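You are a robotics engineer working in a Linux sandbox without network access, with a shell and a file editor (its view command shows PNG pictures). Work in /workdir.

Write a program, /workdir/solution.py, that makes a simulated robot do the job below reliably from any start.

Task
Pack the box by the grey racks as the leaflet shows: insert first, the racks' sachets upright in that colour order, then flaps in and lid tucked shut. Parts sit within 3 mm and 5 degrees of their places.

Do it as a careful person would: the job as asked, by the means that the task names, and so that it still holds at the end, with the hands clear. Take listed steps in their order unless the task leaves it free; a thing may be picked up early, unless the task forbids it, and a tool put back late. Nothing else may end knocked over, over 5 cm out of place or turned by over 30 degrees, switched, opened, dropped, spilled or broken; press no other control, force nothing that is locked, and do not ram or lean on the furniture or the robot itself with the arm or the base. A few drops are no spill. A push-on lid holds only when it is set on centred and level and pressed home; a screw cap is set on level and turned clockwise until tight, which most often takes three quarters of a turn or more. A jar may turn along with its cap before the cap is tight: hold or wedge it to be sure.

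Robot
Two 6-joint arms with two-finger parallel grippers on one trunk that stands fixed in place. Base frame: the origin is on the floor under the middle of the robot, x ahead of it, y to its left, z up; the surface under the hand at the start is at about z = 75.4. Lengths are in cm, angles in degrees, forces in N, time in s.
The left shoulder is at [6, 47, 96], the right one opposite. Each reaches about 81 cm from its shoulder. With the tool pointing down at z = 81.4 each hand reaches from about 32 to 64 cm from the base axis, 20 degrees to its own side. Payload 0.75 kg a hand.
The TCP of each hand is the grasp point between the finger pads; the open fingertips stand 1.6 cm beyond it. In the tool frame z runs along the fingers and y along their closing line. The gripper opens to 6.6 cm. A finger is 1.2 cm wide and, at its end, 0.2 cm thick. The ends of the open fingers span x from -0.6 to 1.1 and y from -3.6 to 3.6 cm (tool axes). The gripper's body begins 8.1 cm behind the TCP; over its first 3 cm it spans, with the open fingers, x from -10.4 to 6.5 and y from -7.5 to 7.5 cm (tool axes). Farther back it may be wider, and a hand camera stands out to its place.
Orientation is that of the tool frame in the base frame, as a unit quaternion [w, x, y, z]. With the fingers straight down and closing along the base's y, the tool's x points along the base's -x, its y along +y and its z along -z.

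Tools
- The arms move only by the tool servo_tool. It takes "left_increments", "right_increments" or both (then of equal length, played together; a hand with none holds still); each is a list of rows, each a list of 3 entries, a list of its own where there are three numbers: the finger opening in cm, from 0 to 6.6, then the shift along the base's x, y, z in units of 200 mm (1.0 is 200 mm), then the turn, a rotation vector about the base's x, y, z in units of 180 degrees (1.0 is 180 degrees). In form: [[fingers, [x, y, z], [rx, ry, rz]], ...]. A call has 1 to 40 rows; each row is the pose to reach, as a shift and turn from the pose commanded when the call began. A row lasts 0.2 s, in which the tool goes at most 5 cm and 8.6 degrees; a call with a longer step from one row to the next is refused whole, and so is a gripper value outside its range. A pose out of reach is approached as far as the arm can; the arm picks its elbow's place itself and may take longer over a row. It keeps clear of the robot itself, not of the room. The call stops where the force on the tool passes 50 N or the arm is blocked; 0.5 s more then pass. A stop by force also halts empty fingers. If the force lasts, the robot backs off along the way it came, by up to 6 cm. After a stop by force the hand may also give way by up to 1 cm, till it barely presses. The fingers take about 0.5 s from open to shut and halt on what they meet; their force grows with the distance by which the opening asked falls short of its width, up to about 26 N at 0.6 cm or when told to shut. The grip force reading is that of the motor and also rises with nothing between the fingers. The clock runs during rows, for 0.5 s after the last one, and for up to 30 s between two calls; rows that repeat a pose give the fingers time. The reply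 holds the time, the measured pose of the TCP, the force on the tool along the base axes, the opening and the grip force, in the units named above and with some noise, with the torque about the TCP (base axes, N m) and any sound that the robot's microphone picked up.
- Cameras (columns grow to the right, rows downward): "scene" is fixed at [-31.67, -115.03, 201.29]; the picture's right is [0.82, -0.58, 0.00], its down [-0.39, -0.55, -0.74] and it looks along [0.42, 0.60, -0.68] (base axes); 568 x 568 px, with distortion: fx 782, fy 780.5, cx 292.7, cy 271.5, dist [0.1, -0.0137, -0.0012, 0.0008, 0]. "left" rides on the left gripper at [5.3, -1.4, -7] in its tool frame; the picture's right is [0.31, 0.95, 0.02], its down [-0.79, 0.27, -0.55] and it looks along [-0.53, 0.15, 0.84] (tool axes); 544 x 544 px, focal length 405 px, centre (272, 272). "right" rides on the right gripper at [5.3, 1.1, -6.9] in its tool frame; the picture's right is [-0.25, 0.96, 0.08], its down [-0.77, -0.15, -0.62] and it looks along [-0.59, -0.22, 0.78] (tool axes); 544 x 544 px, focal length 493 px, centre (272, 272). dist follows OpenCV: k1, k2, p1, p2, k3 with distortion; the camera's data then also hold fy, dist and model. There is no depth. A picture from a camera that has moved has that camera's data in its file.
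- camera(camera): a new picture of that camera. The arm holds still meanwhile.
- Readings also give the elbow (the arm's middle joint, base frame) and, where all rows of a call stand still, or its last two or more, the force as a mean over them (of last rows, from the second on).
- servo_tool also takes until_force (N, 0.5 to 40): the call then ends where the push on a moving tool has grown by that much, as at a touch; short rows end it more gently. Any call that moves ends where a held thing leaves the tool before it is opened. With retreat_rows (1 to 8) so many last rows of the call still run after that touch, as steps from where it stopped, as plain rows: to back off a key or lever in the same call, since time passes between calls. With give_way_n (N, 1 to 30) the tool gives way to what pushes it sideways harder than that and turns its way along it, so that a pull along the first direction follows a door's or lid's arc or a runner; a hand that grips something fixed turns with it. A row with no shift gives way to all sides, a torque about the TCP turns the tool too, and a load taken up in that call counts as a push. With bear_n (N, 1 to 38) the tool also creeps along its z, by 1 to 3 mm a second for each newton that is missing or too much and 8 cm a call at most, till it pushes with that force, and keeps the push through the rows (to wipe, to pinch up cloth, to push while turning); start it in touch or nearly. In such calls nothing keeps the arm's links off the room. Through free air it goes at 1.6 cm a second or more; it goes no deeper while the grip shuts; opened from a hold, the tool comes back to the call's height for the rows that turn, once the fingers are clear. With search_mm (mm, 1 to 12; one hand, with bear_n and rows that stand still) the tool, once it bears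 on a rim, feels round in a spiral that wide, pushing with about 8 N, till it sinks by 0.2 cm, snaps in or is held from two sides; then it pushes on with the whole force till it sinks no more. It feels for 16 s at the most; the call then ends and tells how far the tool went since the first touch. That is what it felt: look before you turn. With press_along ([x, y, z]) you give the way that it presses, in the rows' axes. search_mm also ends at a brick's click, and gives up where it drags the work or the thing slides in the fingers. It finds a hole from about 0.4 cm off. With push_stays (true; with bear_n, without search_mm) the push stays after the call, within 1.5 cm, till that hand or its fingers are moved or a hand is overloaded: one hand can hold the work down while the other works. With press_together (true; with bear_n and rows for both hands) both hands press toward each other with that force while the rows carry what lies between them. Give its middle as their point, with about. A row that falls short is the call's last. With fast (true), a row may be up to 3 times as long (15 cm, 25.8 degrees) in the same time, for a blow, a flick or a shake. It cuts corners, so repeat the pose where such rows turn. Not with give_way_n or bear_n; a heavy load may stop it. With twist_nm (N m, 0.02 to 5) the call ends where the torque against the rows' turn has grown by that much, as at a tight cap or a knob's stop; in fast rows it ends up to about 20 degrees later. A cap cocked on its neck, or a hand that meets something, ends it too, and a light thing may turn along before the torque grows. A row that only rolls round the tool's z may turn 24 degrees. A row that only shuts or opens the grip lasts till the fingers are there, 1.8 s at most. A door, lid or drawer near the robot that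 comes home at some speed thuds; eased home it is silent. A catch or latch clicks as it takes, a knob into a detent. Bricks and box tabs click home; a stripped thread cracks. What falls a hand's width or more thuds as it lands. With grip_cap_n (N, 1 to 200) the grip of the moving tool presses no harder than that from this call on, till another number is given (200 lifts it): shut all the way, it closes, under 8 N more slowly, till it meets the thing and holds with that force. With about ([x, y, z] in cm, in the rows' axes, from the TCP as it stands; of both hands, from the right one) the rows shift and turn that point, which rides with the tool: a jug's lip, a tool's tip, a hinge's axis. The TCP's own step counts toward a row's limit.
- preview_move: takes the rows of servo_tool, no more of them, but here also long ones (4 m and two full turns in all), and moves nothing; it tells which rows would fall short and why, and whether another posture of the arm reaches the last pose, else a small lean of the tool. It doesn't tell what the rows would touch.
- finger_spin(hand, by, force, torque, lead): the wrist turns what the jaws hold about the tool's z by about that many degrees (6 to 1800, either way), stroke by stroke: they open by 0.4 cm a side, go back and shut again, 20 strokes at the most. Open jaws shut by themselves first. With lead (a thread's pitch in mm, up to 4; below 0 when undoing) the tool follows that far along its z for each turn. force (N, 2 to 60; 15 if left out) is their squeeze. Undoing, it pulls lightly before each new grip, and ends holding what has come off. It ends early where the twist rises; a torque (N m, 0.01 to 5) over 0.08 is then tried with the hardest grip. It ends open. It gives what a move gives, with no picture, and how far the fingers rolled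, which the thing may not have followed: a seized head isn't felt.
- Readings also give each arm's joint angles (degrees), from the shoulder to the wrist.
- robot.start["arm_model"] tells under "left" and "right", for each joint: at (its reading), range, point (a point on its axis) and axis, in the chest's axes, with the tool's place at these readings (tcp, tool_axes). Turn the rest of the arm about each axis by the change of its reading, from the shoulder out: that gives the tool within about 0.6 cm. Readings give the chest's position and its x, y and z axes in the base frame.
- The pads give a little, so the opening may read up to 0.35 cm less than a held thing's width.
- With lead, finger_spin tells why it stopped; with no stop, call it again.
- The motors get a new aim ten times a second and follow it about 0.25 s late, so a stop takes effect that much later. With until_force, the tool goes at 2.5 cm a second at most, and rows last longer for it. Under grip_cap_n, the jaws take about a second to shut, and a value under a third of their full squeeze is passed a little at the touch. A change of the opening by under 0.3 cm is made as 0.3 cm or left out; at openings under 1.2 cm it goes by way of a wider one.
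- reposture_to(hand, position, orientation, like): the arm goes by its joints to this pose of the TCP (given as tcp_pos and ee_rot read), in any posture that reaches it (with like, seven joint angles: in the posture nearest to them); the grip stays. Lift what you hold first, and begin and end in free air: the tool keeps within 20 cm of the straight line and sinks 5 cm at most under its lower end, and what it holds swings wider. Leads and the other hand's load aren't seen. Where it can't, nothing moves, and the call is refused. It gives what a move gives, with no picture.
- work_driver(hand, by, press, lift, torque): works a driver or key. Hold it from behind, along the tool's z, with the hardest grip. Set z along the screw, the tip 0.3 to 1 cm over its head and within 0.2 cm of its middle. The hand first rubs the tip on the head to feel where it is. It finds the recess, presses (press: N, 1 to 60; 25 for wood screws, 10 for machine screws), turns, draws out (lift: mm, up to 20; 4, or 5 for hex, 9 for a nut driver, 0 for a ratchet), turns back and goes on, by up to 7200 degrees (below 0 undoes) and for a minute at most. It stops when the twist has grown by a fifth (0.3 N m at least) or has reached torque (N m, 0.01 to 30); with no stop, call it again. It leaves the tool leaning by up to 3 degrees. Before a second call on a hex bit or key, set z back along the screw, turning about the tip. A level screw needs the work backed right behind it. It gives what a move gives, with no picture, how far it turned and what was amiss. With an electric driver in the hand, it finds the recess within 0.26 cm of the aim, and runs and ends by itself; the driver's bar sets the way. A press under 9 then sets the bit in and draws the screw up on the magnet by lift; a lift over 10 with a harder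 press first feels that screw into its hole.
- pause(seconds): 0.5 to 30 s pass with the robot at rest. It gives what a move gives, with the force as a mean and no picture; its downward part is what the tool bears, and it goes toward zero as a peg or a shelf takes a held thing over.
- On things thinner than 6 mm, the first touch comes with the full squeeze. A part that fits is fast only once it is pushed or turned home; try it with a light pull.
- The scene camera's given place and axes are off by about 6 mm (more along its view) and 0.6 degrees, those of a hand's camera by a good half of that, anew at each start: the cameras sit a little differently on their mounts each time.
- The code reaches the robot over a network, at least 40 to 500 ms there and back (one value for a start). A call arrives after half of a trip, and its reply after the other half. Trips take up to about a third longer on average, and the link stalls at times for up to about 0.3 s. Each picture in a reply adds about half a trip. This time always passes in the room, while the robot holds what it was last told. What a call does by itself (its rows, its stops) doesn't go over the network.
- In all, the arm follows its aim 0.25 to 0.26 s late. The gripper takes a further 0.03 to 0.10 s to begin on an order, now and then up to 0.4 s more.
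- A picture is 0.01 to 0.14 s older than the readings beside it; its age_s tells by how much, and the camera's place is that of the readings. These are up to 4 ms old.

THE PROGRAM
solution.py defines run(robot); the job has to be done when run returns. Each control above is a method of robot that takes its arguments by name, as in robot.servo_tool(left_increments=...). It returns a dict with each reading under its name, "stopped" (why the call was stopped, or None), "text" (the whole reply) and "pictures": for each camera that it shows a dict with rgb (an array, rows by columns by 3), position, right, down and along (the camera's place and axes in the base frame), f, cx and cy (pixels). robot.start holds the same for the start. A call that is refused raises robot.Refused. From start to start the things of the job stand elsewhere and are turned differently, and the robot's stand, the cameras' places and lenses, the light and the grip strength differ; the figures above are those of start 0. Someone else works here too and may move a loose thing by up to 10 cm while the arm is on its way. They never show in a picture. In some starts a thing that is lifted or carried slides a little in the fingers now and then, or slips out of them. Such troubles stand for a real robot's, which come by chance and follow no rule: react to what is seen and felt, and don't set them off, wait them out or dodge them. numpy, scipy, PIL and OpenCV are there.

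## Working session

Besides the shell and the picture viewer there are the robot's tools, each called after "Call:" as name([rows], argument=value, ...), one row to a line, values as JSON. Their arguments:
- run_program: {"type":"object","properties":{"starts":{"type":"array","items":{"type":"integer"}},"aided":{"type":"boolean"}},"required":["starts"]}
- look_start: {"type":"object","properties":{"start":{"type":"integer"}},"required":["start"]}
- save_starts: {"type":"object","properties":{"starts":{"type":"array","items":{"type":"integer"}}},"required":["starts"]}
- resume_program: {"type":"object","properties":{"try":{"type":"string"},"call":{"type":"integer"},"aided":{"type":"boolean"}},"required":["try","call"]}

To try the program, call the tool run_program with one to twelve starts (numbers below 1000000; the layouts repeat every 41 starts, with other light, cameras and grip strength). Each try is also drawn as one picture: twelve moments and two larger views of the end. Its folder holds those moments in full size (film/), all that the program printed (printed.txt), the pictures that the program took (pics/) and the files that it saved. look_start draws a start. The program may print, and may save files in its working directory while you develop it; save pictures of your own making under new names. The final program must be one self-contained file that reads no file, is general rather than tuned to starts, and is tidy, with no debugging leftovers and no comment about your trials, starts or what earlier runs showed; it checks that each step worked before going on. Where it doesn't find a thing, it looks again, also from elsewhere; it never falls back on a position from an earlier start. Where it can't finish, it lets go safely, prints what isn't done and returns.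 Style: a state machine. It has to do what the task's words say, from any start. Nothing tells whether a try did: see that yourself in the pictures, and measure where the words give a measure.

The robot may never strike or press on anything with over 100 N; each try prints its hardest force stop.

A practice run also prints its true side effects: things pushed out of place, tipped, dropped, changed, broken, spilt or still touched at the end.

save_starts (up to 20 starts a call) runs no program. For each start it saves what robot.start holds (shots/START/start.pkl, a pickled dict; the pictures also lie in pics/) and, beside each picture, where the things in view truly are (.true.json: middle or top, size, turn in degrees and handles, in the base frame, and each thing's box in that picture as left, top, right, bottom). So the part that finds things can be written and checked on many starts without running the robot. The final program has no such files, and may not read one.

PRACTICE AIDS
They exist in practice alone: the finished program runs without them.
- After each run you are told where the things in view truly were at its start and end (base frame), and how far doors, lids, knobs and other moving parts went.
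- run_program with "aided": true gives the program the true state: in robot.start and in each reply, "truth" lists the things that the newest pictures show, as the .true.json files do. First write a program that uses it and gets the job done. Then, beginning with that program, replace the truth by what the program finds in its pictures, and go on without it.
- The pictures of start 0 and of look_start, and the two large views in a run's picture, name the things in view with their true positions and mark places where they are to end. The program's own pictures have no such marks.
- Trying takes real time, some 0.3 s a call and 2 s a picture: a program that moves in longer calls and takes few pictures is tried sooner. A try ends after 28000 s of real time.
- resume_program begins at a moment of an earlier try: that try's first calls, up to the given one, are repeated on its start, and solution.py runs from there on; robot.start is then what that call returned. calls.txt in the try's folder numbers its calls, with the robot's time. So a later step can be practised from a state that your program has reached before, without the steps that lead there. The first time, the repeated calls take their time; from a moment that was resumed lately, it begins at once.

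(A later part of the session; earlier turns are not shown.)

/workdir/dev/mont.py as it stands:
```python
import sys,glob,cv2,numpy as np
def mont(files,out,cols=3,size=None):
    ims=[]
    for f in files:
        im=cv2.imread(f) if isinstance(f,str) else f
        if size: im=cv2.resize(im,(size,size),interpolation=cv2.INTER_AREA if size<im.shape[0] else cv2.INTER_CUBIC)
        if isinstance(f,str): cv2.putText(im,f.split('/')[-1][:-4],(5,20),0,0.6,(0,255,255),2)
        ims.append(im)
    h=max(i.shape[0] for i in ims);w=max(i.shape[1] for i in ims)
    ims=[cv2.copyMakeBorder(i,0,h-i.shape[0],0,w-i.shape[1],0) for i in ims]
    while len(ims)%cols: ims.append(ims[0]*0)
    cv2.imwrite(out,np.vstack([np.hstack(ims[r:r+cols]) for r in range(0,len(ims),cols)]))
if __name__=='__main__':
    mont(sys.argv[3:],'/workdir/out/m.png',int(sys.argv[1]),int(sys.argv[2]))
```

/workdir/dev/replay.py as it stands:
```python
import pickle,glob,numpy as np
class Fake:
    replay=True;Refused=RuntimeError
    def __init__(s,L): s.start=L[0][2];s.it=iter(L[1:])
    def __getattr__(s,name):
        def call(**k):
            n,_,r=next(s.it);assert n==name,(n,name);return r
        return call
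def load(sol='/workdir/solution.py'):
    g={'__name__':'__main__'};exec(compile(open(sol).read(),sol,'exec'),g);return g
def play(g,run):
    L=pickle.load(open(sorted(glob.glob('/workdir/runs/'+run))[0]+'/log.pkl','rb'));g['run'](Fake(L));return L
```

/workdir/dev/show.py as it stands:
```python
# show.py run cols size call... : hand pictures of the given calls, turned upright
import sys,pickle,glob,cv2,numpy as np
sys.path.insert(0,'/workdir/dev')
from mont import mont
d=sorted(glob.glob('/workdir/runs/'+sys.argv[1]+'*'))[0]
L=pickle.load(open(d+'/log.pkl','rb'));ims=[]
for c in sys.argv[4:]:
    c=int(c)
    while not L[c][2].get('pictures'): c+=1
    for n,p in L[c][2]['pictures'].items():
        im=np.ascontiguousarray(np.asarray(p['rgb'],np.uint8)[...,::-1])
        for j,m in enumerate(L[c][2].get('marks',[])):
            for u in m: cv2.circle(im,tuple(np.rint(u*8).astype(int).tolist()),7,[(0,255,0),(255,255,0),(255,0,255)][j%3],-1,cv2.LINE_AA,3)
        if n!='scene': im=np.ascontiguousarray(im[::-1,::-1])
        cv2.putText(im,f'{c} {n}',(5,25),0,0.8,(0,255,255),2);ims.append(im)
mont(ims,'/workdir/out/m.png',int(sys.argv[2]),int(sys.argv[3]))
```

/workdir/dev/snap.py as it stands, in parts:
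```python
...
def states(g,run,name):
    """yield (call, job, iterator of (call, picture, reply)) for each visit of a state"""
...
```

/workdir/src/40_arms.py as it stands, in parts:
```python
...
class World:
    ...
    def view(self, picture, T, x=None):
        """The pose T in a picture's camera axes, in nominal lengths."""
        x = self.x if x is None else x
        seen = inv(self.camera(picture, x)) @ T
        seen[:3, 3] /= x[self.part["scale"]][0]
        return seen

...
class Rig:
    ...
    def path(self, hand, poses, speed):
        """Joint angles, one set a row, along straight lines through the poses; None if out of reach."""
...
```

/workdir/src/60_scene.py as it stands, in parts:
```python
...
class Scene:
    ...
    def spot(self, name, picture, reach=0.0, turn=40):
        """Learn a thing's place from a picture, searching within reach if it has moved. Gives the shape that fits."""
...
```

```bash
cd /workdir && ls runs | tail -8 && grep -n -E "==|flaps|TROUBLE|TELL" runs/059_start138*/notes.txt | tail -40 | cut -c1-200
```

```text
057_start135
058_start135
059_start138
059_start77
059_start86
059_start94
059_start95
059_start96
418:[466 751s]   TELL r [-2.9  -9.16 13.08] lid 116.30 b 38.00 w 0.00 G 0.10 lean -123 [42.8, -7.7, 78.9] -75.00 0  flaps 42.60 38.20
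419:[466 751s] == check_flaps
422:[470 757s]   flaps [0.7  0.24]
423:[470 757s] == fold_flaps
425:[475 779s]   TELL l [-2.43  5.19  6.88] lid 116.30 b 38.00 w 0.00 G 0.00 lean 15 [42.8, -7.6, 78.9] -75.00 0 thud, thud flaps -0.00 -0.00
426:[475 779s]   TELL r [-2.78 -6.09  6.93] lid 116.30 b 38.00 w 0.00 G 19.20 lean -123 [42.8, -7.6, 78.9] -75.00 0 thud, thud flaps -0.00 -0.00
427:[476 782s]   TELL l [-2.57  8.77 12.89] lid 116.30 b 38.00 w 0.00 G 0.10 lean 15 [42.8, -7.5, 78.9] -75.00 0  flaps 39.80 -0.00
428:[477 784s]   TELL r [-2.89 -9.32 12.81] lid 116.30 b 38.00 w 0.00 G 19.20 lean -124 [42.8, -7.5, 78.9] -75.00 0  flaps 39.80 35.90
429:[477 784s] == check_flaps
432:[481 791s]   flaps [0.74 0.23]
433:[481 791s] == fold_flaps
435:[486 813s]   TELL l [-2.37  4.91  6.9 ] lid 116.30 b 38.00 w 0.00 G 0.10 lean 15 [42.9, -7.4, 78.9] -75.00 0 thud, thud flaps -0.00 -0.00
436:[486 813s]   TELL r [-2.46 -6.52  6.96] lid 116.30 b 38.00 w 0.00 G 0.10 lean -123 [42.9, -7.4, 78.9] -75.00 0 thud, thud flaps -0.00 -0.00
437:[487 816s]   TELL l [-2.64  8.55 13.2 ] lid 116.40 b 38.00 w 0.00 G 0.10 lean 15 [42.9, -7.4, 78.9] -75.00 0  flaps 38.20 -0.00
438:[488 819s]   TELL r [-2.52 -9.49 12.75] lid 116.40 b 38.00 w 0.00 G 0.00 lean -123 [42.7, -7.7, 78.9] -75.00 0  flaps 38.20 35.20
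439:[488 819s] == check_flaps
442:[492 825s]   flaps [0.7  0.24]
443:[492 825s] == fold_flaps
445:[497 847s]   TELL l [-2.28  5.25  6.91] lid 116.40 b 38.00 w 0.00 G 0.10 lean 15 [42.7, -7.6, 78.9] -75.00 0 thud, thud flaps -0.00 -0.00
446:[497 847s]   TELL r [-2.64 -6.05  6.94] lid 116.40 b 38.00 w 0.00 G 0.10 lean -122 [42.7, -7.6, 78.9] -75.00 0 thud, thud flaps -0.00 -0.00
447:[498 850s]   TELL l [-2.46  9.03 13.1 ] lid 116.40 b 38.00 w 0.00 G 0.00 lean 15 [42.7, -7.6, 78.9] -75.00 0  flaps 37.00 -0.00
448:[499 852s]   TELL r [-2.61 -9.14 12.73] lid 116.40 b 38.00 w 0.03 G 0.00 lean -123 [42.7, -7.6, 78.9] -75.00 0  flaps 37.00 35.10
449:[499 852s] == check_flaps
452:[503 859s]   flaps [0.74 0.25]
453:[503 859s] == fold_flaps
455:[508 881s]   TELL l [-2.31  4.71  6.88] lid 116.40 b 38.00 w 0.00 G 0.00 lean 15 [42.8, -7.5, 78.9] -75.00 0 thud, thud flaps -0.00 -0.00
456:[508 881s]   TELL r [-2.7  -6.44  6.97] lid 116.40 b 38.00 w 0.00 G 0.10 lean -122 [42.8, -7.5, 78.9] -75.00 0 thud, thud flaps -0.00 -0.00
457:[509 884s]   TELL l [-2.46  8.49 12.96] lid 116.40 b 38.00 w 0.00 G 0.10 lean 15 [42.8, -7.5, 78.9] -75.00 0  flaps 36.30 -0.00
458:[510 886s]   TELL r [-2.97 -9.53 12.85] lid 116.40 b 38.00 w 0.00 G 0.00 lean -123 [42.8, -7.6, 78.9] -75.00 0  flaps 36.30 35.10
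459:[510 886s] == check_flaps
462:[514 893s]   flaps [0.7  0.24]
463:[514 893s] == fold_flaps
465:[519 915s]   TELL l [-2.39  5.02  6.86] lid 116.40 b 38.00 w 0.00 G 0.00 lean 15 [42.9, -7.5, 78.9] -75.00 0 thud, thud flaps -0.00 -0.00
466:[519 915s]   TELL r [-2.66 -5.98  6.95] lid 116.40 b 38.00 w 0.00 G 0.10 lean -122 [42.9, -7.5, 78.9] -75.00 0 thud, thud flaps -0.00 -0.00
467:[520 918s]   TELL l [-2.38  8.73 13.12] lid 116.40 b 38.00 w 0.00 G 0.00 lean 15 [42.8, -7.4, 78.9] -75.00 0  flaps 35.90 -0.00
468:[521 920s]   TELL r [-3.05 -9.37 12.54] lid 116.40 b 38.00 w 0.00 G 0.00 lean -124 [42.9, -7.4, 78.9] -75.00 0  flaps 35.90 35.10
469:[521 920s] == check_flaps
472:[525 926s]   flaps [0.74 0.23]
473:[525 926s] == fold_flaps
474:[527 929s] == done
```

```bash
cd /workdir && grep -h "  flaps \[" runs/0[3-5]*/notes.txt | awk '{print $4,$5}' | tr '\n' ';' ; echo; python3 dev/show.py 059_start138 2 544 422 432; sed -n 1,400p src/20_shapes.py | grep -n -A14 "def flap_parts"; grep -n -A22 "def edge_support" src/30_vision.py
```

```text
[0.66 0.7;[0.33 0.74];[0.18 0.09];[0.23 0.39];[0.39 0.13];[0.32 0.72];[0.39 0.63];[0.62 0.66];[0.64 0.39];[0.59 0.58];[0.65 0.7;[0.54 0.52];[0.14 0.27];[0.23 0.52];[0.69 0.69];[0.64 0.38];[0.08 0.37];[0.18 0.64];[0.38 0.64];[0.31 0.55];[0.38 0.1;[0.64 0.39];[0.28 0.09];[0.56 0.44];[0.06 0.2;[0.5 0.16];[0.59 0.;[0.39 0.71];[0.37 0.1;[0.59 0.23];[0. 0.3];[0.67 0.14];[0.52 0.24];[0.53 0.43];[0.55 0.44];[0.53 0.07];[0.54 0.06];[0.51 0.07];[0.27 0.1;[0.38 0.69];[0.57 0.67];[0.56 0.68];[0.55 0.66];[0.1 0.36];[0.24 0.71];[0.37 0.69];[0.3 0.7];[0.34 0.74];[0.12 0.42];[0.47 0.56];[0.55 0.14];[0.21 0.15];[0.45 0.45];[0.64 0.72];[0.46 0.67];[0.42 0.65];[0.38 0.09];[0.48 0.36];[0.54 0.17];[0.51 0.19];[0.46 0.62];[0.07 0.16];[0.39 0.44];[0.46 0.51];[0.46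 0.73];[0.49 0.66];[0.39 0.1;[0.39 0.57];[0.38 0.46];[0.38 0.64];[0.36 0.37];[0.12 0.16];[0.33 0.47];[0.35 0.36];[0.49 0.59];[0.11 0.43];[0.21 0.58];[0.31 0.56];[0.37 0.51];[0.39 0.63];[0.11 0.43];[0.23 0.28];[0.45 0.5;[0.17 0.25];[0.29 0.3;[0.27 0.65];[0.38 0.14];[0.5 0.37];[0.65 0.44];[0.41 0.05];[0.28 0.;[0.41 0.1;[0.34 0.09];[0.06 0.16];[0.41 0.09];[0.09 0.21];[0.12 0.52];[0.1 0.44];[0.36 0.17];[0.1 0.41];[0.08 0.27];[0.42 0.08];[0.13 0.12];[0.7 0.24];[0.74 0.23];[0.7 0.24];[0.74 0.25];[0.7 0.24];[0.74 0.23];[0.22 0.18];
58:def flap_parts(side, angle):
59-    y = side * (BOX_Y - FLAP_LENGTH * np.cos(np.radians(angle)))
60-    z = BOX_Z + FLAP_LENGTH * np.sin(np.radians(angle))
61-    a, b, c, d = [-4.32, side * BOX_Y, 6.55], [-3.85, y, z], [4.52, y, z], [4.92, side * BOX_Y, 6.55]
62-    return [[a, b], [b, c], [c, d]], [[a, d, [a[0], y, z]]]
63-
64-
65-def lid_parts(angle, bend):
66-    hinge = LID_HINGE + [0, 6.88, 0]
67-    crease, tip, far = apply(tuck_pose(angle, bend), [[0, 6.9, 0], [-TUCK_LENGTH, 5.8, 0], [-TUCK_LENGTH, 6.9, 0]])
68-    flip = np.array([1, -1, 1])
69-    return (both_sides([[hinge, crease]]) + [[crease, crease * flip], [tip, tip * flip]],
70-            [[hinge, hinge * flip, crease], [crease, crease * flip, far]])
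71-
72-
230:def edge_support(picture, shape, T, width=2.0):
231-    """The share of a shape's visible outline that lies on edges, as it stands."""
232-    _, uv, normal = picture.outline(shape, T)
233-    if len(uv) < 8:
234-        return 0.0
235-    offset, weight = picture.edges_near(uv, normal, int(3 * width), 6)
236-    total = (weight * np.exp(-0.5 * (offset / width) ** 2)).max(1)
237-    return np.mean(total / (total + 0.5))
238-
239-
240-def patch_score(picture, probes):
241-    """A score for scan: the weighted means of images at sets of points."""
242-    def score(T, offsets):
243-        total = 0
244-        for image, points, weight in probes:
245-            uv = picture.project(apply(T, points) + offsets)
246-            total = total + weight * (picture.at(image, uv) * picture.shows(uv)).mean(1)
247-        return total
248-    return score
249-
250-
251-def search_rack(picture, T, spans, slots=range(5)):
252-    """A rack: coloured sachets in these slots between dark blocks, on a light table."""
```

View /workdir/out/m.png

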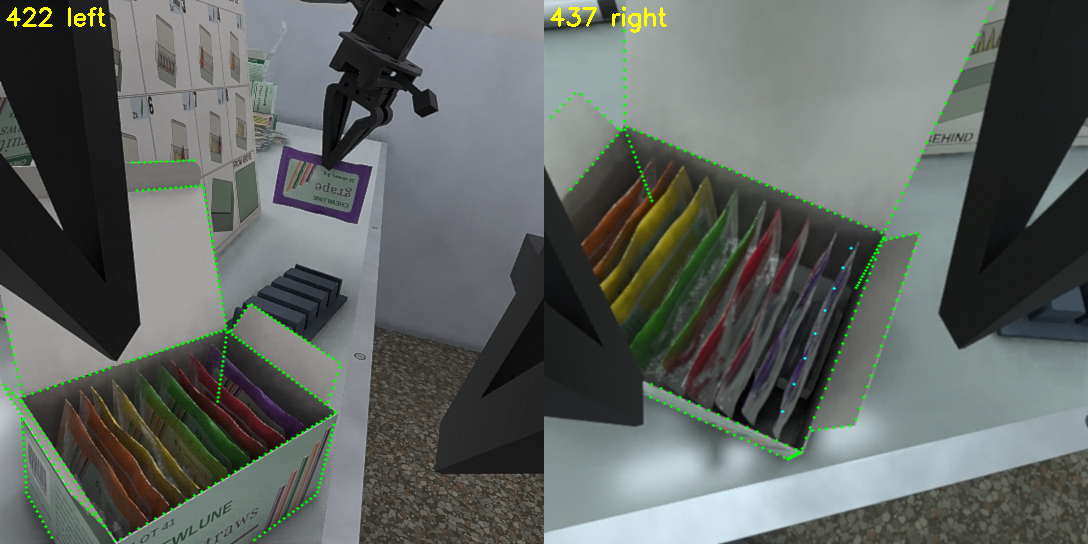

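```bash
cd /workdir && python3 dev/show.py 059_start138 2 544 469 470; cat dev/snap.py; ls runs/059_start138 | head -20
```

```text
import sys,io,pickle,glob,numpy as np
sys.path.insert(0,'/workdir/dev')
from replay import load
np.set_printoptions(precision=2,suppress=True,linewidth=200)
class F:
    Refused=RuntimeError
    def __init__(s,L): s.start=L[0][2]
    def camera(s,camera): return s.reply
def states(g,run,name):
    """yield (call, job, iterator of (call, picture, reply)) for each visit of a state"""
    d=sorted(glob.glob('/workdir/runs/'+run))[0];L=pickle.load(open(d+'/log.pkl','rb'));S=pickle.load(open(d+'/snaps.pkl','rb'));ks=sorted(S)
    for c,e in zip(ks,ks[1:]+[len(L)-1]):
        if S[c][0]!=name: continue
        f=F(L);g['_REC']=g['_Rec'](f);job=g['_U'](io.BytesIO(S[c][1])).load()
        def pics():
            for i in range(c+1,e+1):
                n,k,r=L[i]
                if n=='servo_tool' and 'refused' not in r:
                    for h,a in job.rig.arms.items():
                        b=a.joints;a.read(r);job.world.hand_went(h,np.abs(a.joints-b).max())
                elif n=='camera': f.reply=r;yield i,job.scene.look(k['camera']),r
        yield c,job,pics()
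calls.txt
film
film.png
log.pkl
notes.txt
pics
printed.txt
snaps.pkl
solution.py
```

View /workdir/out/m.png

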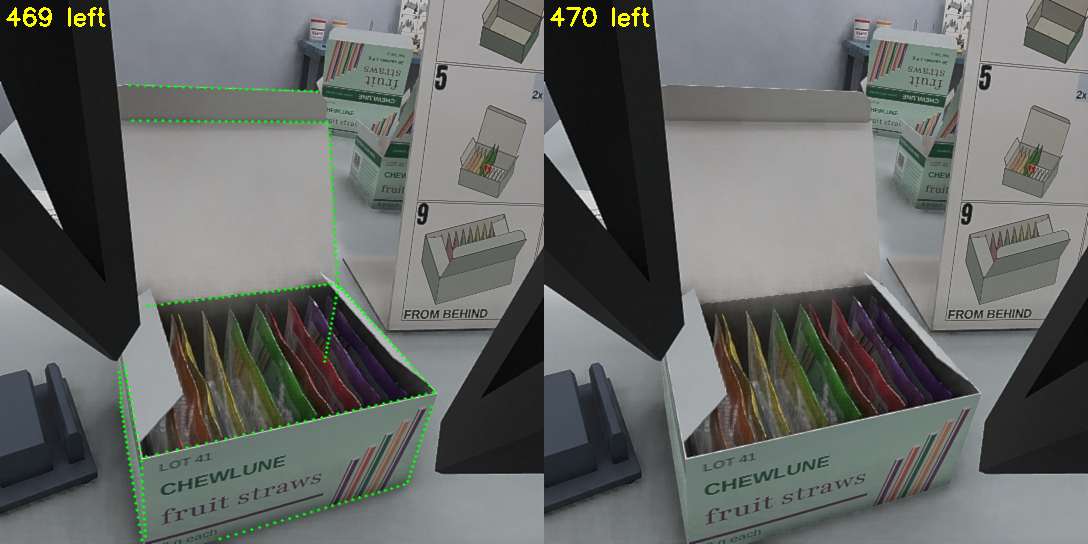

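```bash
cd /workdir/dev && cat replay.py | head -30; cat > an42.py <<'EOF'
from snap import *
g=load()
import os
for run in sorted(glob.glob('/workdir/runs/05[3-9]*')):
    run=os.path.basename(run)
    try:
        n=0
        for c,job,pics in states(g,run,'check_flaps'):
            n+=1
            if n>2: break
            P=list(pics)
            if not P: continue
            for i,p,r in P: job.scene.spot('box',p,12)
            box=job.world.view(p,job.scene.box)
            out=[]
            for side in (1,-1):
                A=np.arange(10,165,3)
                s=np.array([g['edge_support'](p,g['Shape'](g['flap_parts'](side,a)[0],step=0.2),box) for a in A])
                f=(A>20)&(A<60);o=A>90
                out.append('fold %.2f@%d open %.2f@%d'%(s[f].max(),A[f][s[f].argmax()],s[o].max(),A[o][s[o].argmax()]))
            print(run,n,out)
    except Exception as e: print(run,'ERR',repr(e)[:80])
EOF
python3 an42.py
```

```text
import pickle,glob,numpy as np
class Fake:
    replay=True;Refused=RuntimeError
    def __init__(s,L): s.start=L[0][2];s.it=iter(L[1:])
    def __getattr__(s,name):
        def call(**k):
            n,_,r=next(s.it);assert n==name,(n,name);return r
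        return call
def load(sol='/workdir/solution.py'):
    g={'__name__':'__main__'};exec(compile(open(sol).read(),sol,'exec'),g);return g
def play(g,run):
    L=pickle.load(open(sorted(glob.glob('/workdir/runs/'+run))[0]+'/log.pkl','rb'));g['run'](Fake(L));return L
054_start90 1 ['fold 0.66@31 open 0.64@118', 'fold 0.60@52 open 0.65@118']
054_start90 2 ['fold 0.78@40 open 0.12@91', 'fold 0.78@37 open 0.41@112']
055_start82 1 ['fold 0.68@22 open 0.56@121', 'fold 0.61@28 open 0.73@118']
055_start82 2 ['fold 0.78@40 open 0.15@94', 'fold 0.78@34 open 0.27@106']
056_start121 1 ['fold 0.61@31 open 0.66@118', 'fold 0.58@46 open 0.59@118']
056_start121 2 ['fold 0.79@40 open 0.43@91', 'fold 0.77@37 open 0.09@157']
056_start135 1 ['fold 0.61@34 open 0.66@118', 'fold 0.62@43 open 0.64@124']
056_start135 2 ['fold 0.78@40 open 0.16@91', 'fold 0.79@34 open 0.15@157']
059_start138 1 ['fold 0.55@22 open 0.80@97', 'fold 0.66@43 open 0.56@118']
059_start138 2 ['fold 0.76@40 open 0.76@97', 'fold 0.77@37 open 0.26@160']
059_start96 1 ['fold 0.62@22 open 0.70@121', 'fold 0.67@22 open 0.64@124']
059_start96 2 ['fold 0.78@43 open 0.22@103', 'fold 0.78@34 open 0.23@145']
```

```bash
cd /workdir && grep -n -B1 -A16 "FINGER_PIECES =" src/20_shapes.py | head -70; grep -n -A22 "def tips_at" src/*.py | cut -d- -f3- | head -30; cat dev/an40.py; grep -n -A28 "^def trace" dev/rec.py
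```

```text
147-# Two convex pieces of a finger, from its gripping face outward (tool axes).
148:FINGER_PIECES = (
149-    [[0.76, 0, 1.6], [0.76, 0.23, 1.6], [-0.21, 0, 1.6], [1.85, 0.1, -3.7], [1.85, 2.55, -3.7], [-2.1, 0.5, -3.7]],
150-    [[1.9, 0.2, -3.4], [1.9, 3.2, -3.4], [-2.1, 0.5, -3.7], [2.4, 0.4, -6.5], [2.4, 3.6, -6.5], [-3.3, 0.85, -7.0]],
151-)
152-FINGERTIPS = np.array([0.27, 0, 1.6])
153-FINGER_BACK = np.array([[0.76, 0.23, 1.6], [1.85, 2.55, -3.7]])
154-
155-EMPTY_BOX = box_shape(empty=True)
156-OPEN_BOX = box_shape()
157-BOX_AND_LID = box_shape(flaps=None)
158-BARE_BOX = box_shape(lid=None, flaps=None)
159-BOX_BODY = Shape(box_shape(lid=None, flaps=None).edges, box_shape(lid=(12, TUCK_OPEN), flaps=None).faces)
160-INSERT = insert_shape()
161-RIBS = insert_shape(in_box=True)
162-LEAFLET = leaflet_shape()
163-SACHET = sachet_shape()
164-SACHET_BORDER = lattice(np.linspace(-4, 4, 30), 0, [-0.25, -0.45])
src/50_plan.py:48:def tips_at(T, yaw, pitch, depth=0.0):
    """The tool pose that puts the middle of the fingertips this far below T's origin."""
    return T @ shift(z=-depth) @ pointing(yaw, pitch) @ shift(*-FINGERTIPS)


def finger_depth(thickness, pitch):
    """How deep the middle of the fingertips lies below the level at which a finger has grown so thick."""
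    return (thickness - 0.23) / 0.43 * np.cos(np.radians(pitch + 11.5)) - 0.49 * np.sin(np.radians(pitch))


def between(A, B, step=1.5):
    by, turn = gap(A, B)
    count = int(max(norm(by) / step, norm(turn) / (5 * step))) + 1
    return [moved(A, part * by, part * turn) for part in np.arange(1, count + 1) / count]


def along(poses, step=1.5):
    return [T for A, B in zip(poses, poses[1:]) for T in between(A, B, step)]


def lid_block(box, scale, angle=LID_OPEN):
    return block(box @ scaled(lid_pose(angle), scale), scale * np.array([-11.8, -7, -0.8]), scale * np.array([0, 7, 0.1]))

from snap import *
import re
g=load();globals().update({k:v for k,v in g.items() if not k.startswith('__')})
R=[]
for d in sorted(sum((glob.glob('/workdir/runs/'+a) for a in sys.argv[1:]),[])):
    try: L=pickle.load(open(d+'/log.pkl','rb'));S=pickle.load(open(d+'/snaps.pkl','rb'))
    except: continue
    g['_REC']=g['_Rec'](F(L))
    for c in sorted(S):
        if S[c][0]!='release_sachet' or c+4>=len(L): continue
        job=g['_U'](io.BytesIO(S[c][1])).load();tip=apply(inv(job.grip),FINGERTIPS);P=[];h=job.hand
        b=[t for t in L[c][2]['truth'] if t['name']=='variety box']
        if not b: continue
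        b=b[0];k=b['size'][0]/14;B=pose((0,0,b['yaw']+90),b['centre'])@shift(z=-3.3*k);y=(4.5-job.sachet.slot)*RIB_PITCH*k
        for i in range(c,c+5):
            T=[t for t in L[i][2].get('truth',[]) if t['name'].endswith('sachet')]
            if not T: break
            cs=min((apply(inv(B),t['corners']+[t['centre']]) for t in T),key=lambda a:norm(a[4]-[0,y,3.7]));lo=cs[:4][np.argsort(cs[:4,2])];lo=np.r_[lo[:2][np.argsort(lo[:2,0])],lo[2:][np.argsort(lo[2:,0])]]
            P.append([cs[:,0].mean(),cs[:,2].mean(),np.degrees((lo[1,2]-lo[0,2]+lo[3,2]-lo[2,2])/18.4),*apply(inv(B),L[i][2][h+'_tcp_pos'])[[0,2]],cs[4,1]-y])
        P=np.array(P)
        if len(P)<5 or abs(P[4,1]-3.3*k)>.15 or abs(P[:,5]).max()>.6: continue
        G=inv(job.grip);R.append([int(d.split('/')[-1][:3]),int(d.split('start')[1]),job.sachet.slot,job.pitch,tip[0],tip[2],np.degrees(G[0,1]),np.degrees(G[2,1]),P[0,1]-P[4,1],P[0,2],P[0,0],*np.diff(P[:,0]),*np.diff(P[:4,3]),P[1,1]-P[4,1],P[4,0]])
R=np.array(R);np.save('/workdir/out/rel.npy',R);print(len(R))
print('run st slot pitch tipx tipz yaw roll drop tilt x0 dx_open dx_rise dx_shut dx_up hand_open hand_rise hand_shut z_after_open final');print(R.mean(0));print(R.std(0))
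print(R[np.abs(R[:,-1]-R[:,10])>.14])
60:def trace(job, tag):
61-    if not _true_box(): return
62-    b = _true_box()[2]; s = job.sachet; T = _true_sachets()
63-    if job.grip is not None: job._g = job.grip
64-    note('  TRACE', tag, 'ctl', difference(job.seat(s), job.world.hand(job.hand) @ job._g)[:3], 'roll %.0f' % np.degrees(job.world.hand(job.hand)[2, 1]), 'true', np.array(T.get(s.slot, ())), 'prev', np.array(T.get(s.slot - 1, [0] * 4))[[1, 3]], b['centre'], b['yaw'], b['tilt'])
65-def hang(job):
66-    if not _true_box(): return
67-    B, k, _ = _true_box(); M = inv(job.scene.box) @ job.held()
68-    a = min((apply(inv(B @ M), t['corners'] + [t['centre']]) for t in true_things('sachet')), key=lambda a: norm(a[4] + [0, 0, 3]))
69-    note('  HANG', a[4] + [0, 0, 2.95 * k], 'bot', a[a[:, 2] < -4.4, 1], 'top', a[a[:, 2] > -1.4, 1])
70-_TOP = Shape([[_c[0], _c[1]]], step=1.2)
71-def top_note(job, s, *q):
72-    t = _true_sachets().get(s.slot, [np.nan] * 4) if _true_box() else [np.nan] * 4
73-    note('  TOP', s.slot, np.array(s.offset), 'q', np.array(q), 'true', np.array(t), 'ins', job.scene.insert_in_box[:2, 3])
74-def tell(job, hand):
75-    if not _true_box(): return
76-    B, k, b = _true_box(); w = job.rig.arms[hand].width / 2; now = lambda n: (_last(n) or {}).get('now')
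77-    note('  TELL', hand[0], apply(inv(B) @ job.world.hand(hand), [.76, -SIDE[hand] * w, 1.6]) / k, 'lid', now('lid'), 'b', 100 - now('tuck flap'), 'w', 2 * w, 'G', _REC.log[-1][2][hand + '_grip_force'], 'lean %.0f' % np.degrees(SIDE[hand] * np.arctan2(*(inv(B) @ job.world.hand(hand))[[2, 0], 1] * [1, SIDE[hand]])), b['centre'], b['yaw'], b['tilt'], _REC.log[-1][2].get('heard') or '', 'flaps', now('left dust flap'), now('right dust flap'))
78-def truly(job):
79-    if _true_box(): note('  TRUE lid', _last('lid')['now'], 'b', 100 - _last('tuck flap')['now'])
80-def _safe(f):
81-    def g(*a, **k):
82-        try: f(*a, **k)
83-        except Exception as e: _REC.lines.append('[0 0s] DEVERR %s %r' % (f.__name__, e))
84-    return g
85-for _n in 'note mark compare sachets trace hang top_note tell truly'.split(): globals()[_n] = _safe(globals()[_n])
86-class _P(_pickle.Pickler):
87-    def persistent_id(s, o):
88-        if o is _REC: return '_REC'
```

```bash
cd /workdir/dev && python3 an40.py '05[3-9]*' | head -40; python3 - <<'EOF'
import numpy as np
np.set_printoptions(precision=2,suppress=True,linewidth=200)
R=np.load('/workdir/out/rel.npy')
d=R[:,-1]-R[:,10]
for lo,hi in ((-1,0.1),(0.1,0.25),(0.25,0.5),(0.5,0.8),(0.8,2)):
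    m=(R[:,8]>lo)&(R[:,8]<=hi);print('drop',lo,hi,m.sum(),'shift %.3f %.3f'%(d[m].mean(),d[m].std()),'x0 %.3f %.3f'%(R[m,10].mean(),R[m,10].std()),'final %.3f %.3f'%(R[m,-1].mean(),R[m,-1].std()),'pitch %.0f'%R[m,3].mean())
A=np.c_[np.ones(len(R)),R[:,9],np.minimum(R[:,8],.5),R[:,3]*np.minimum(R[:,8],.5)/30,R[:,4]]
c=np.linalg.lstsq(A,d,rcond=None)[0];print(c*100,(d-A@c).std(),d.std())
EOF
```

```text
75
run st slot pitch tipx tipz yaw roll drop tilt x0 dx_open dx_rise dx_shut dx_up hand_open hand_rise hand_shut z_after_open final
[ 55.84 102.2    3.25  26.87  -0.11  -1.15   2.3   -2.16   0.21  -1.12  -0.02  -0.03   0.     0.    -0.    -0.     0.04   0.01  -0.01  -0.05]
[ 2.03 20.72  2.76  9.96  0.15  0.14  4.53  2.46  0.52  5.09  0.11  0.08  0.01  0.    0.03  0.05  0.09  0.06  0.1   0.15]
[[ 53.    85.     0.    20.    -0.16  -1.22  -1.29  -5.29   0.3    0.     0.12  -0.22   0.01   0.     0.     0.04  -0.1    0.02   0.    -0.09]
 [ 54.    86.     1.    45.     0.27  -0.7   -2.79   2.16  -0.    -1.25  -0.08  -0.08   0.     0.03  -0.27  -0.1   -0.18   0.11   0.    -0.39]
 [ 55.    82.     9.    25.    -0.05  -1.28   6.    -0.73   0.18  -7.47   0.14  -0.2    0.04  -0.     0.     0.01  -0.07   0.     0.    -0.02]
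 [ 55.    86.     2.    40.    -0.44  -1.27   0.99  -4.81   0.16   2.49   0.02  -0.15   0.     0.     0.     0.01   0.08  -0.02   0.    -0.13]
 [ 56.   135.     0.    20.    -0.23  -1.27   6.78  -0.93   1.48  -6.23   0.04   0.17  -0.01   0.     0.    -0.08  -0.05  -0.04   0.     0.2 ]
 [ 56.   135.     3.    45.     0.17  -1.21   3.2    3.41   0.64  -0.62   0.06  -0.14  -0.01   0.     0.     0.    -0.09   0.06   0.24  -0.1 ]
 [ 56.   135.     9.    20.    -0.19  -1.12   8.71  -3.7    0.38  -6.54  -0.09  -0.26   0.     0.     0.     0.01  -0.07  -0.06   0.    -0.35]
 [ 59.   138.     0.    25.    -0.05  -1.11   9.    -3.05   0.94   0.     0.07  -0.23   0.     0.     0.     0.03  -0.04  -0.03   0.    -0.16]
 [ 59.   138.     4.    35.     0.01  -1.18   9.89  -2.21  -0.08   7.47  -0.17  -0.18   0.     0.     0.    -0.01   0.11   0.02   0.    -0.34]
 [ 59.    94.     1.    55.    -0.2   -1.13   6.22  -0.86   0.98   0.    -0.08  -0.14   0.     0.     0.    -0.11  -0.04   0.     0.    -0.23]
 [ 59.    95.     3.    40.    -0.18  -1.33   7.7   -0.65   0.68  -0.62  -0.11  -0.14   0.     0.     0.     0.01   0.28   0.01   0.    -0.26]
 [ 59.    95.     7.    30.    -0.33  -1.3    6.16  -3.76   0.02   6.23  -0.29  -0.14   0.     0.     0.     0.01   0.14   0.03   0.    -0.43]]
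drop -1 0.1 38 shift -0.027 0.067 x0 -0.040 0.120 final -0.068 0.151 pitch 26
drop 0.1 0.25 13 shift -0.034 0.069 x0 -0.006 0.111 final -0.040 0.123 pitch 28
drop 0.25 0.5 10 shift -0.051 0.099 x0 -0.015 0.119 final -0.066 0.146 pitch 22
drop 0.5 0.8 6 shift -0.044 0.083 x0 -0.001 0.073 final -0.045 0.107 pitch 38
drop 0.8 2 7 shift -0.038 0.119 x0 0.008 0.048 final -0.029 0.129 pitch 26
[-4.02 -0.39 -3.7  -2.25 -9.22] 0.07734043380262909 0.08144999001025344
```

```bash
cd /workdir && grep -n -A32 "^def side_edges" src/30_vision.py | cut -d- -f2- ; cat dev/an39.py; python3 dev/an39.py 059 2>&1 | tail -50
```

```text
298:def side_edges(picture, hue, T):
    """How far along its length from T a sachet lies, by the upper part of its two ends; None if that isn't clear."""
    image, ends = picture.tone(hue, T), []
    full = np.percentile(picture.at(image, picture.project(apply(T, SACHET_BORDER))), 75)
    image = np.sqrt(np.clip(image / (full + 1e-3), 0, 1))
    for end in (1, -1):
        inner, outer = (lattice(end * (SACHET_X + side * np.array([0.05, 0.1, 0.15])), 0, np.linspace(-1, -0.1, 10))
                        for side in (-1, 1))
        changes, scores = scan(patch_score(picture, [(image, inner, 1), (image, outer, -1)]), T, (0.56, 0, 0, 0, 0, 0), 0.02, 1)
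        if scores[0] > 0.15:
            ends.append(changes[0][0])
    return np.mean(ends) if len(ends) == 2 and np.ptp(ends) < 0.4 else None


def hue_at(picture, points):
    """The mean hue of the coloured ones among these points (camera axes), and how coloured they are."""
    uv = picture.project(points)
    hue, saturation, value = picture.at(picture.hsv, uv).T
    mean = np.mean(picture.shows(uv) * saturation ** 3 * np.minimum(value, 0.5) * np.exp(1j * np.radians(hue)))
    return np.degrees(np.angle(mean)), abs(mean)


def name_colours(hues, each):
    """Share the colours out among these hues, so many of each."""
    names = list(HUES) * each
    cost = np.square(wrap(np.array(hues)[:, None] - [HUES[name] for name in names]))
    return [names[i] for i in linear_sum_assignment(cost)[1]]


def icon_hue(picture, points):
    """The hue of a small coloured mark that lies among these points (camera axes) on a pale ground."""
    pixels = picture.at(picture.rgb, picture.project(points)) / picture.white
    chroma = np.log(pixels + 0.1) - np.log(pixels + 0.1).mean(1, keepdims=True)
import re,glob,sys,numpy as np
np.set_printoptions(precision=2,suppress=True,linewidth=200)
R=[]
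for d in sorted(glob.glob('/workdir/runs/'+sys.argv[1])):
    for l in open(d+'/notes.txt'):
        if '== check_sachet' in l: h=l.split()[-1]
        if 'ENDS' in l: e=[np.nan if x is None else x for x in eval(l.split('ENDS')[1])]+[np.nan]
        m=re.search(r'\[(\d+) .*TOP (\d) .*true \[(.*?)\]',l)
        if m: t=[float(x) for x in m[3].split()];R.append([int(d.split('start')[1]),int(m[1]),int(m[2]),h=='left',e[0],e[1],t[0],t[2]])
R=np.array(R);R=R[R[:,7]<3.6]
for l in (1,0):
    A=R[R[:,3]==l];E=A[:,4:6]-A[:,6:7];print('left' if l else 'right',len(A),'valid',(~np.isnan(E)).sum(0),'mean',np.nanmean(E,0),'std',np.nanstd(E,0),'avg std',np.nanstd(np.nanmean(E,1)),'true',A[:,6].mean(),A[:,6].std())
print(R[(np.abs(R[:,6])>.2)|(np.nanmax(np.abs(R[:,4:6]),1)>.24)])
Traceback (most recent call last):
  File "/workdir/dev/an39.py", line 10, in <module>
    R=np.array(R);R=R[R[:,7]<3.6]
                      ~^^^^^
IndexError: too many indices for array: array is 1-dimensional, but 2 were indexed
```

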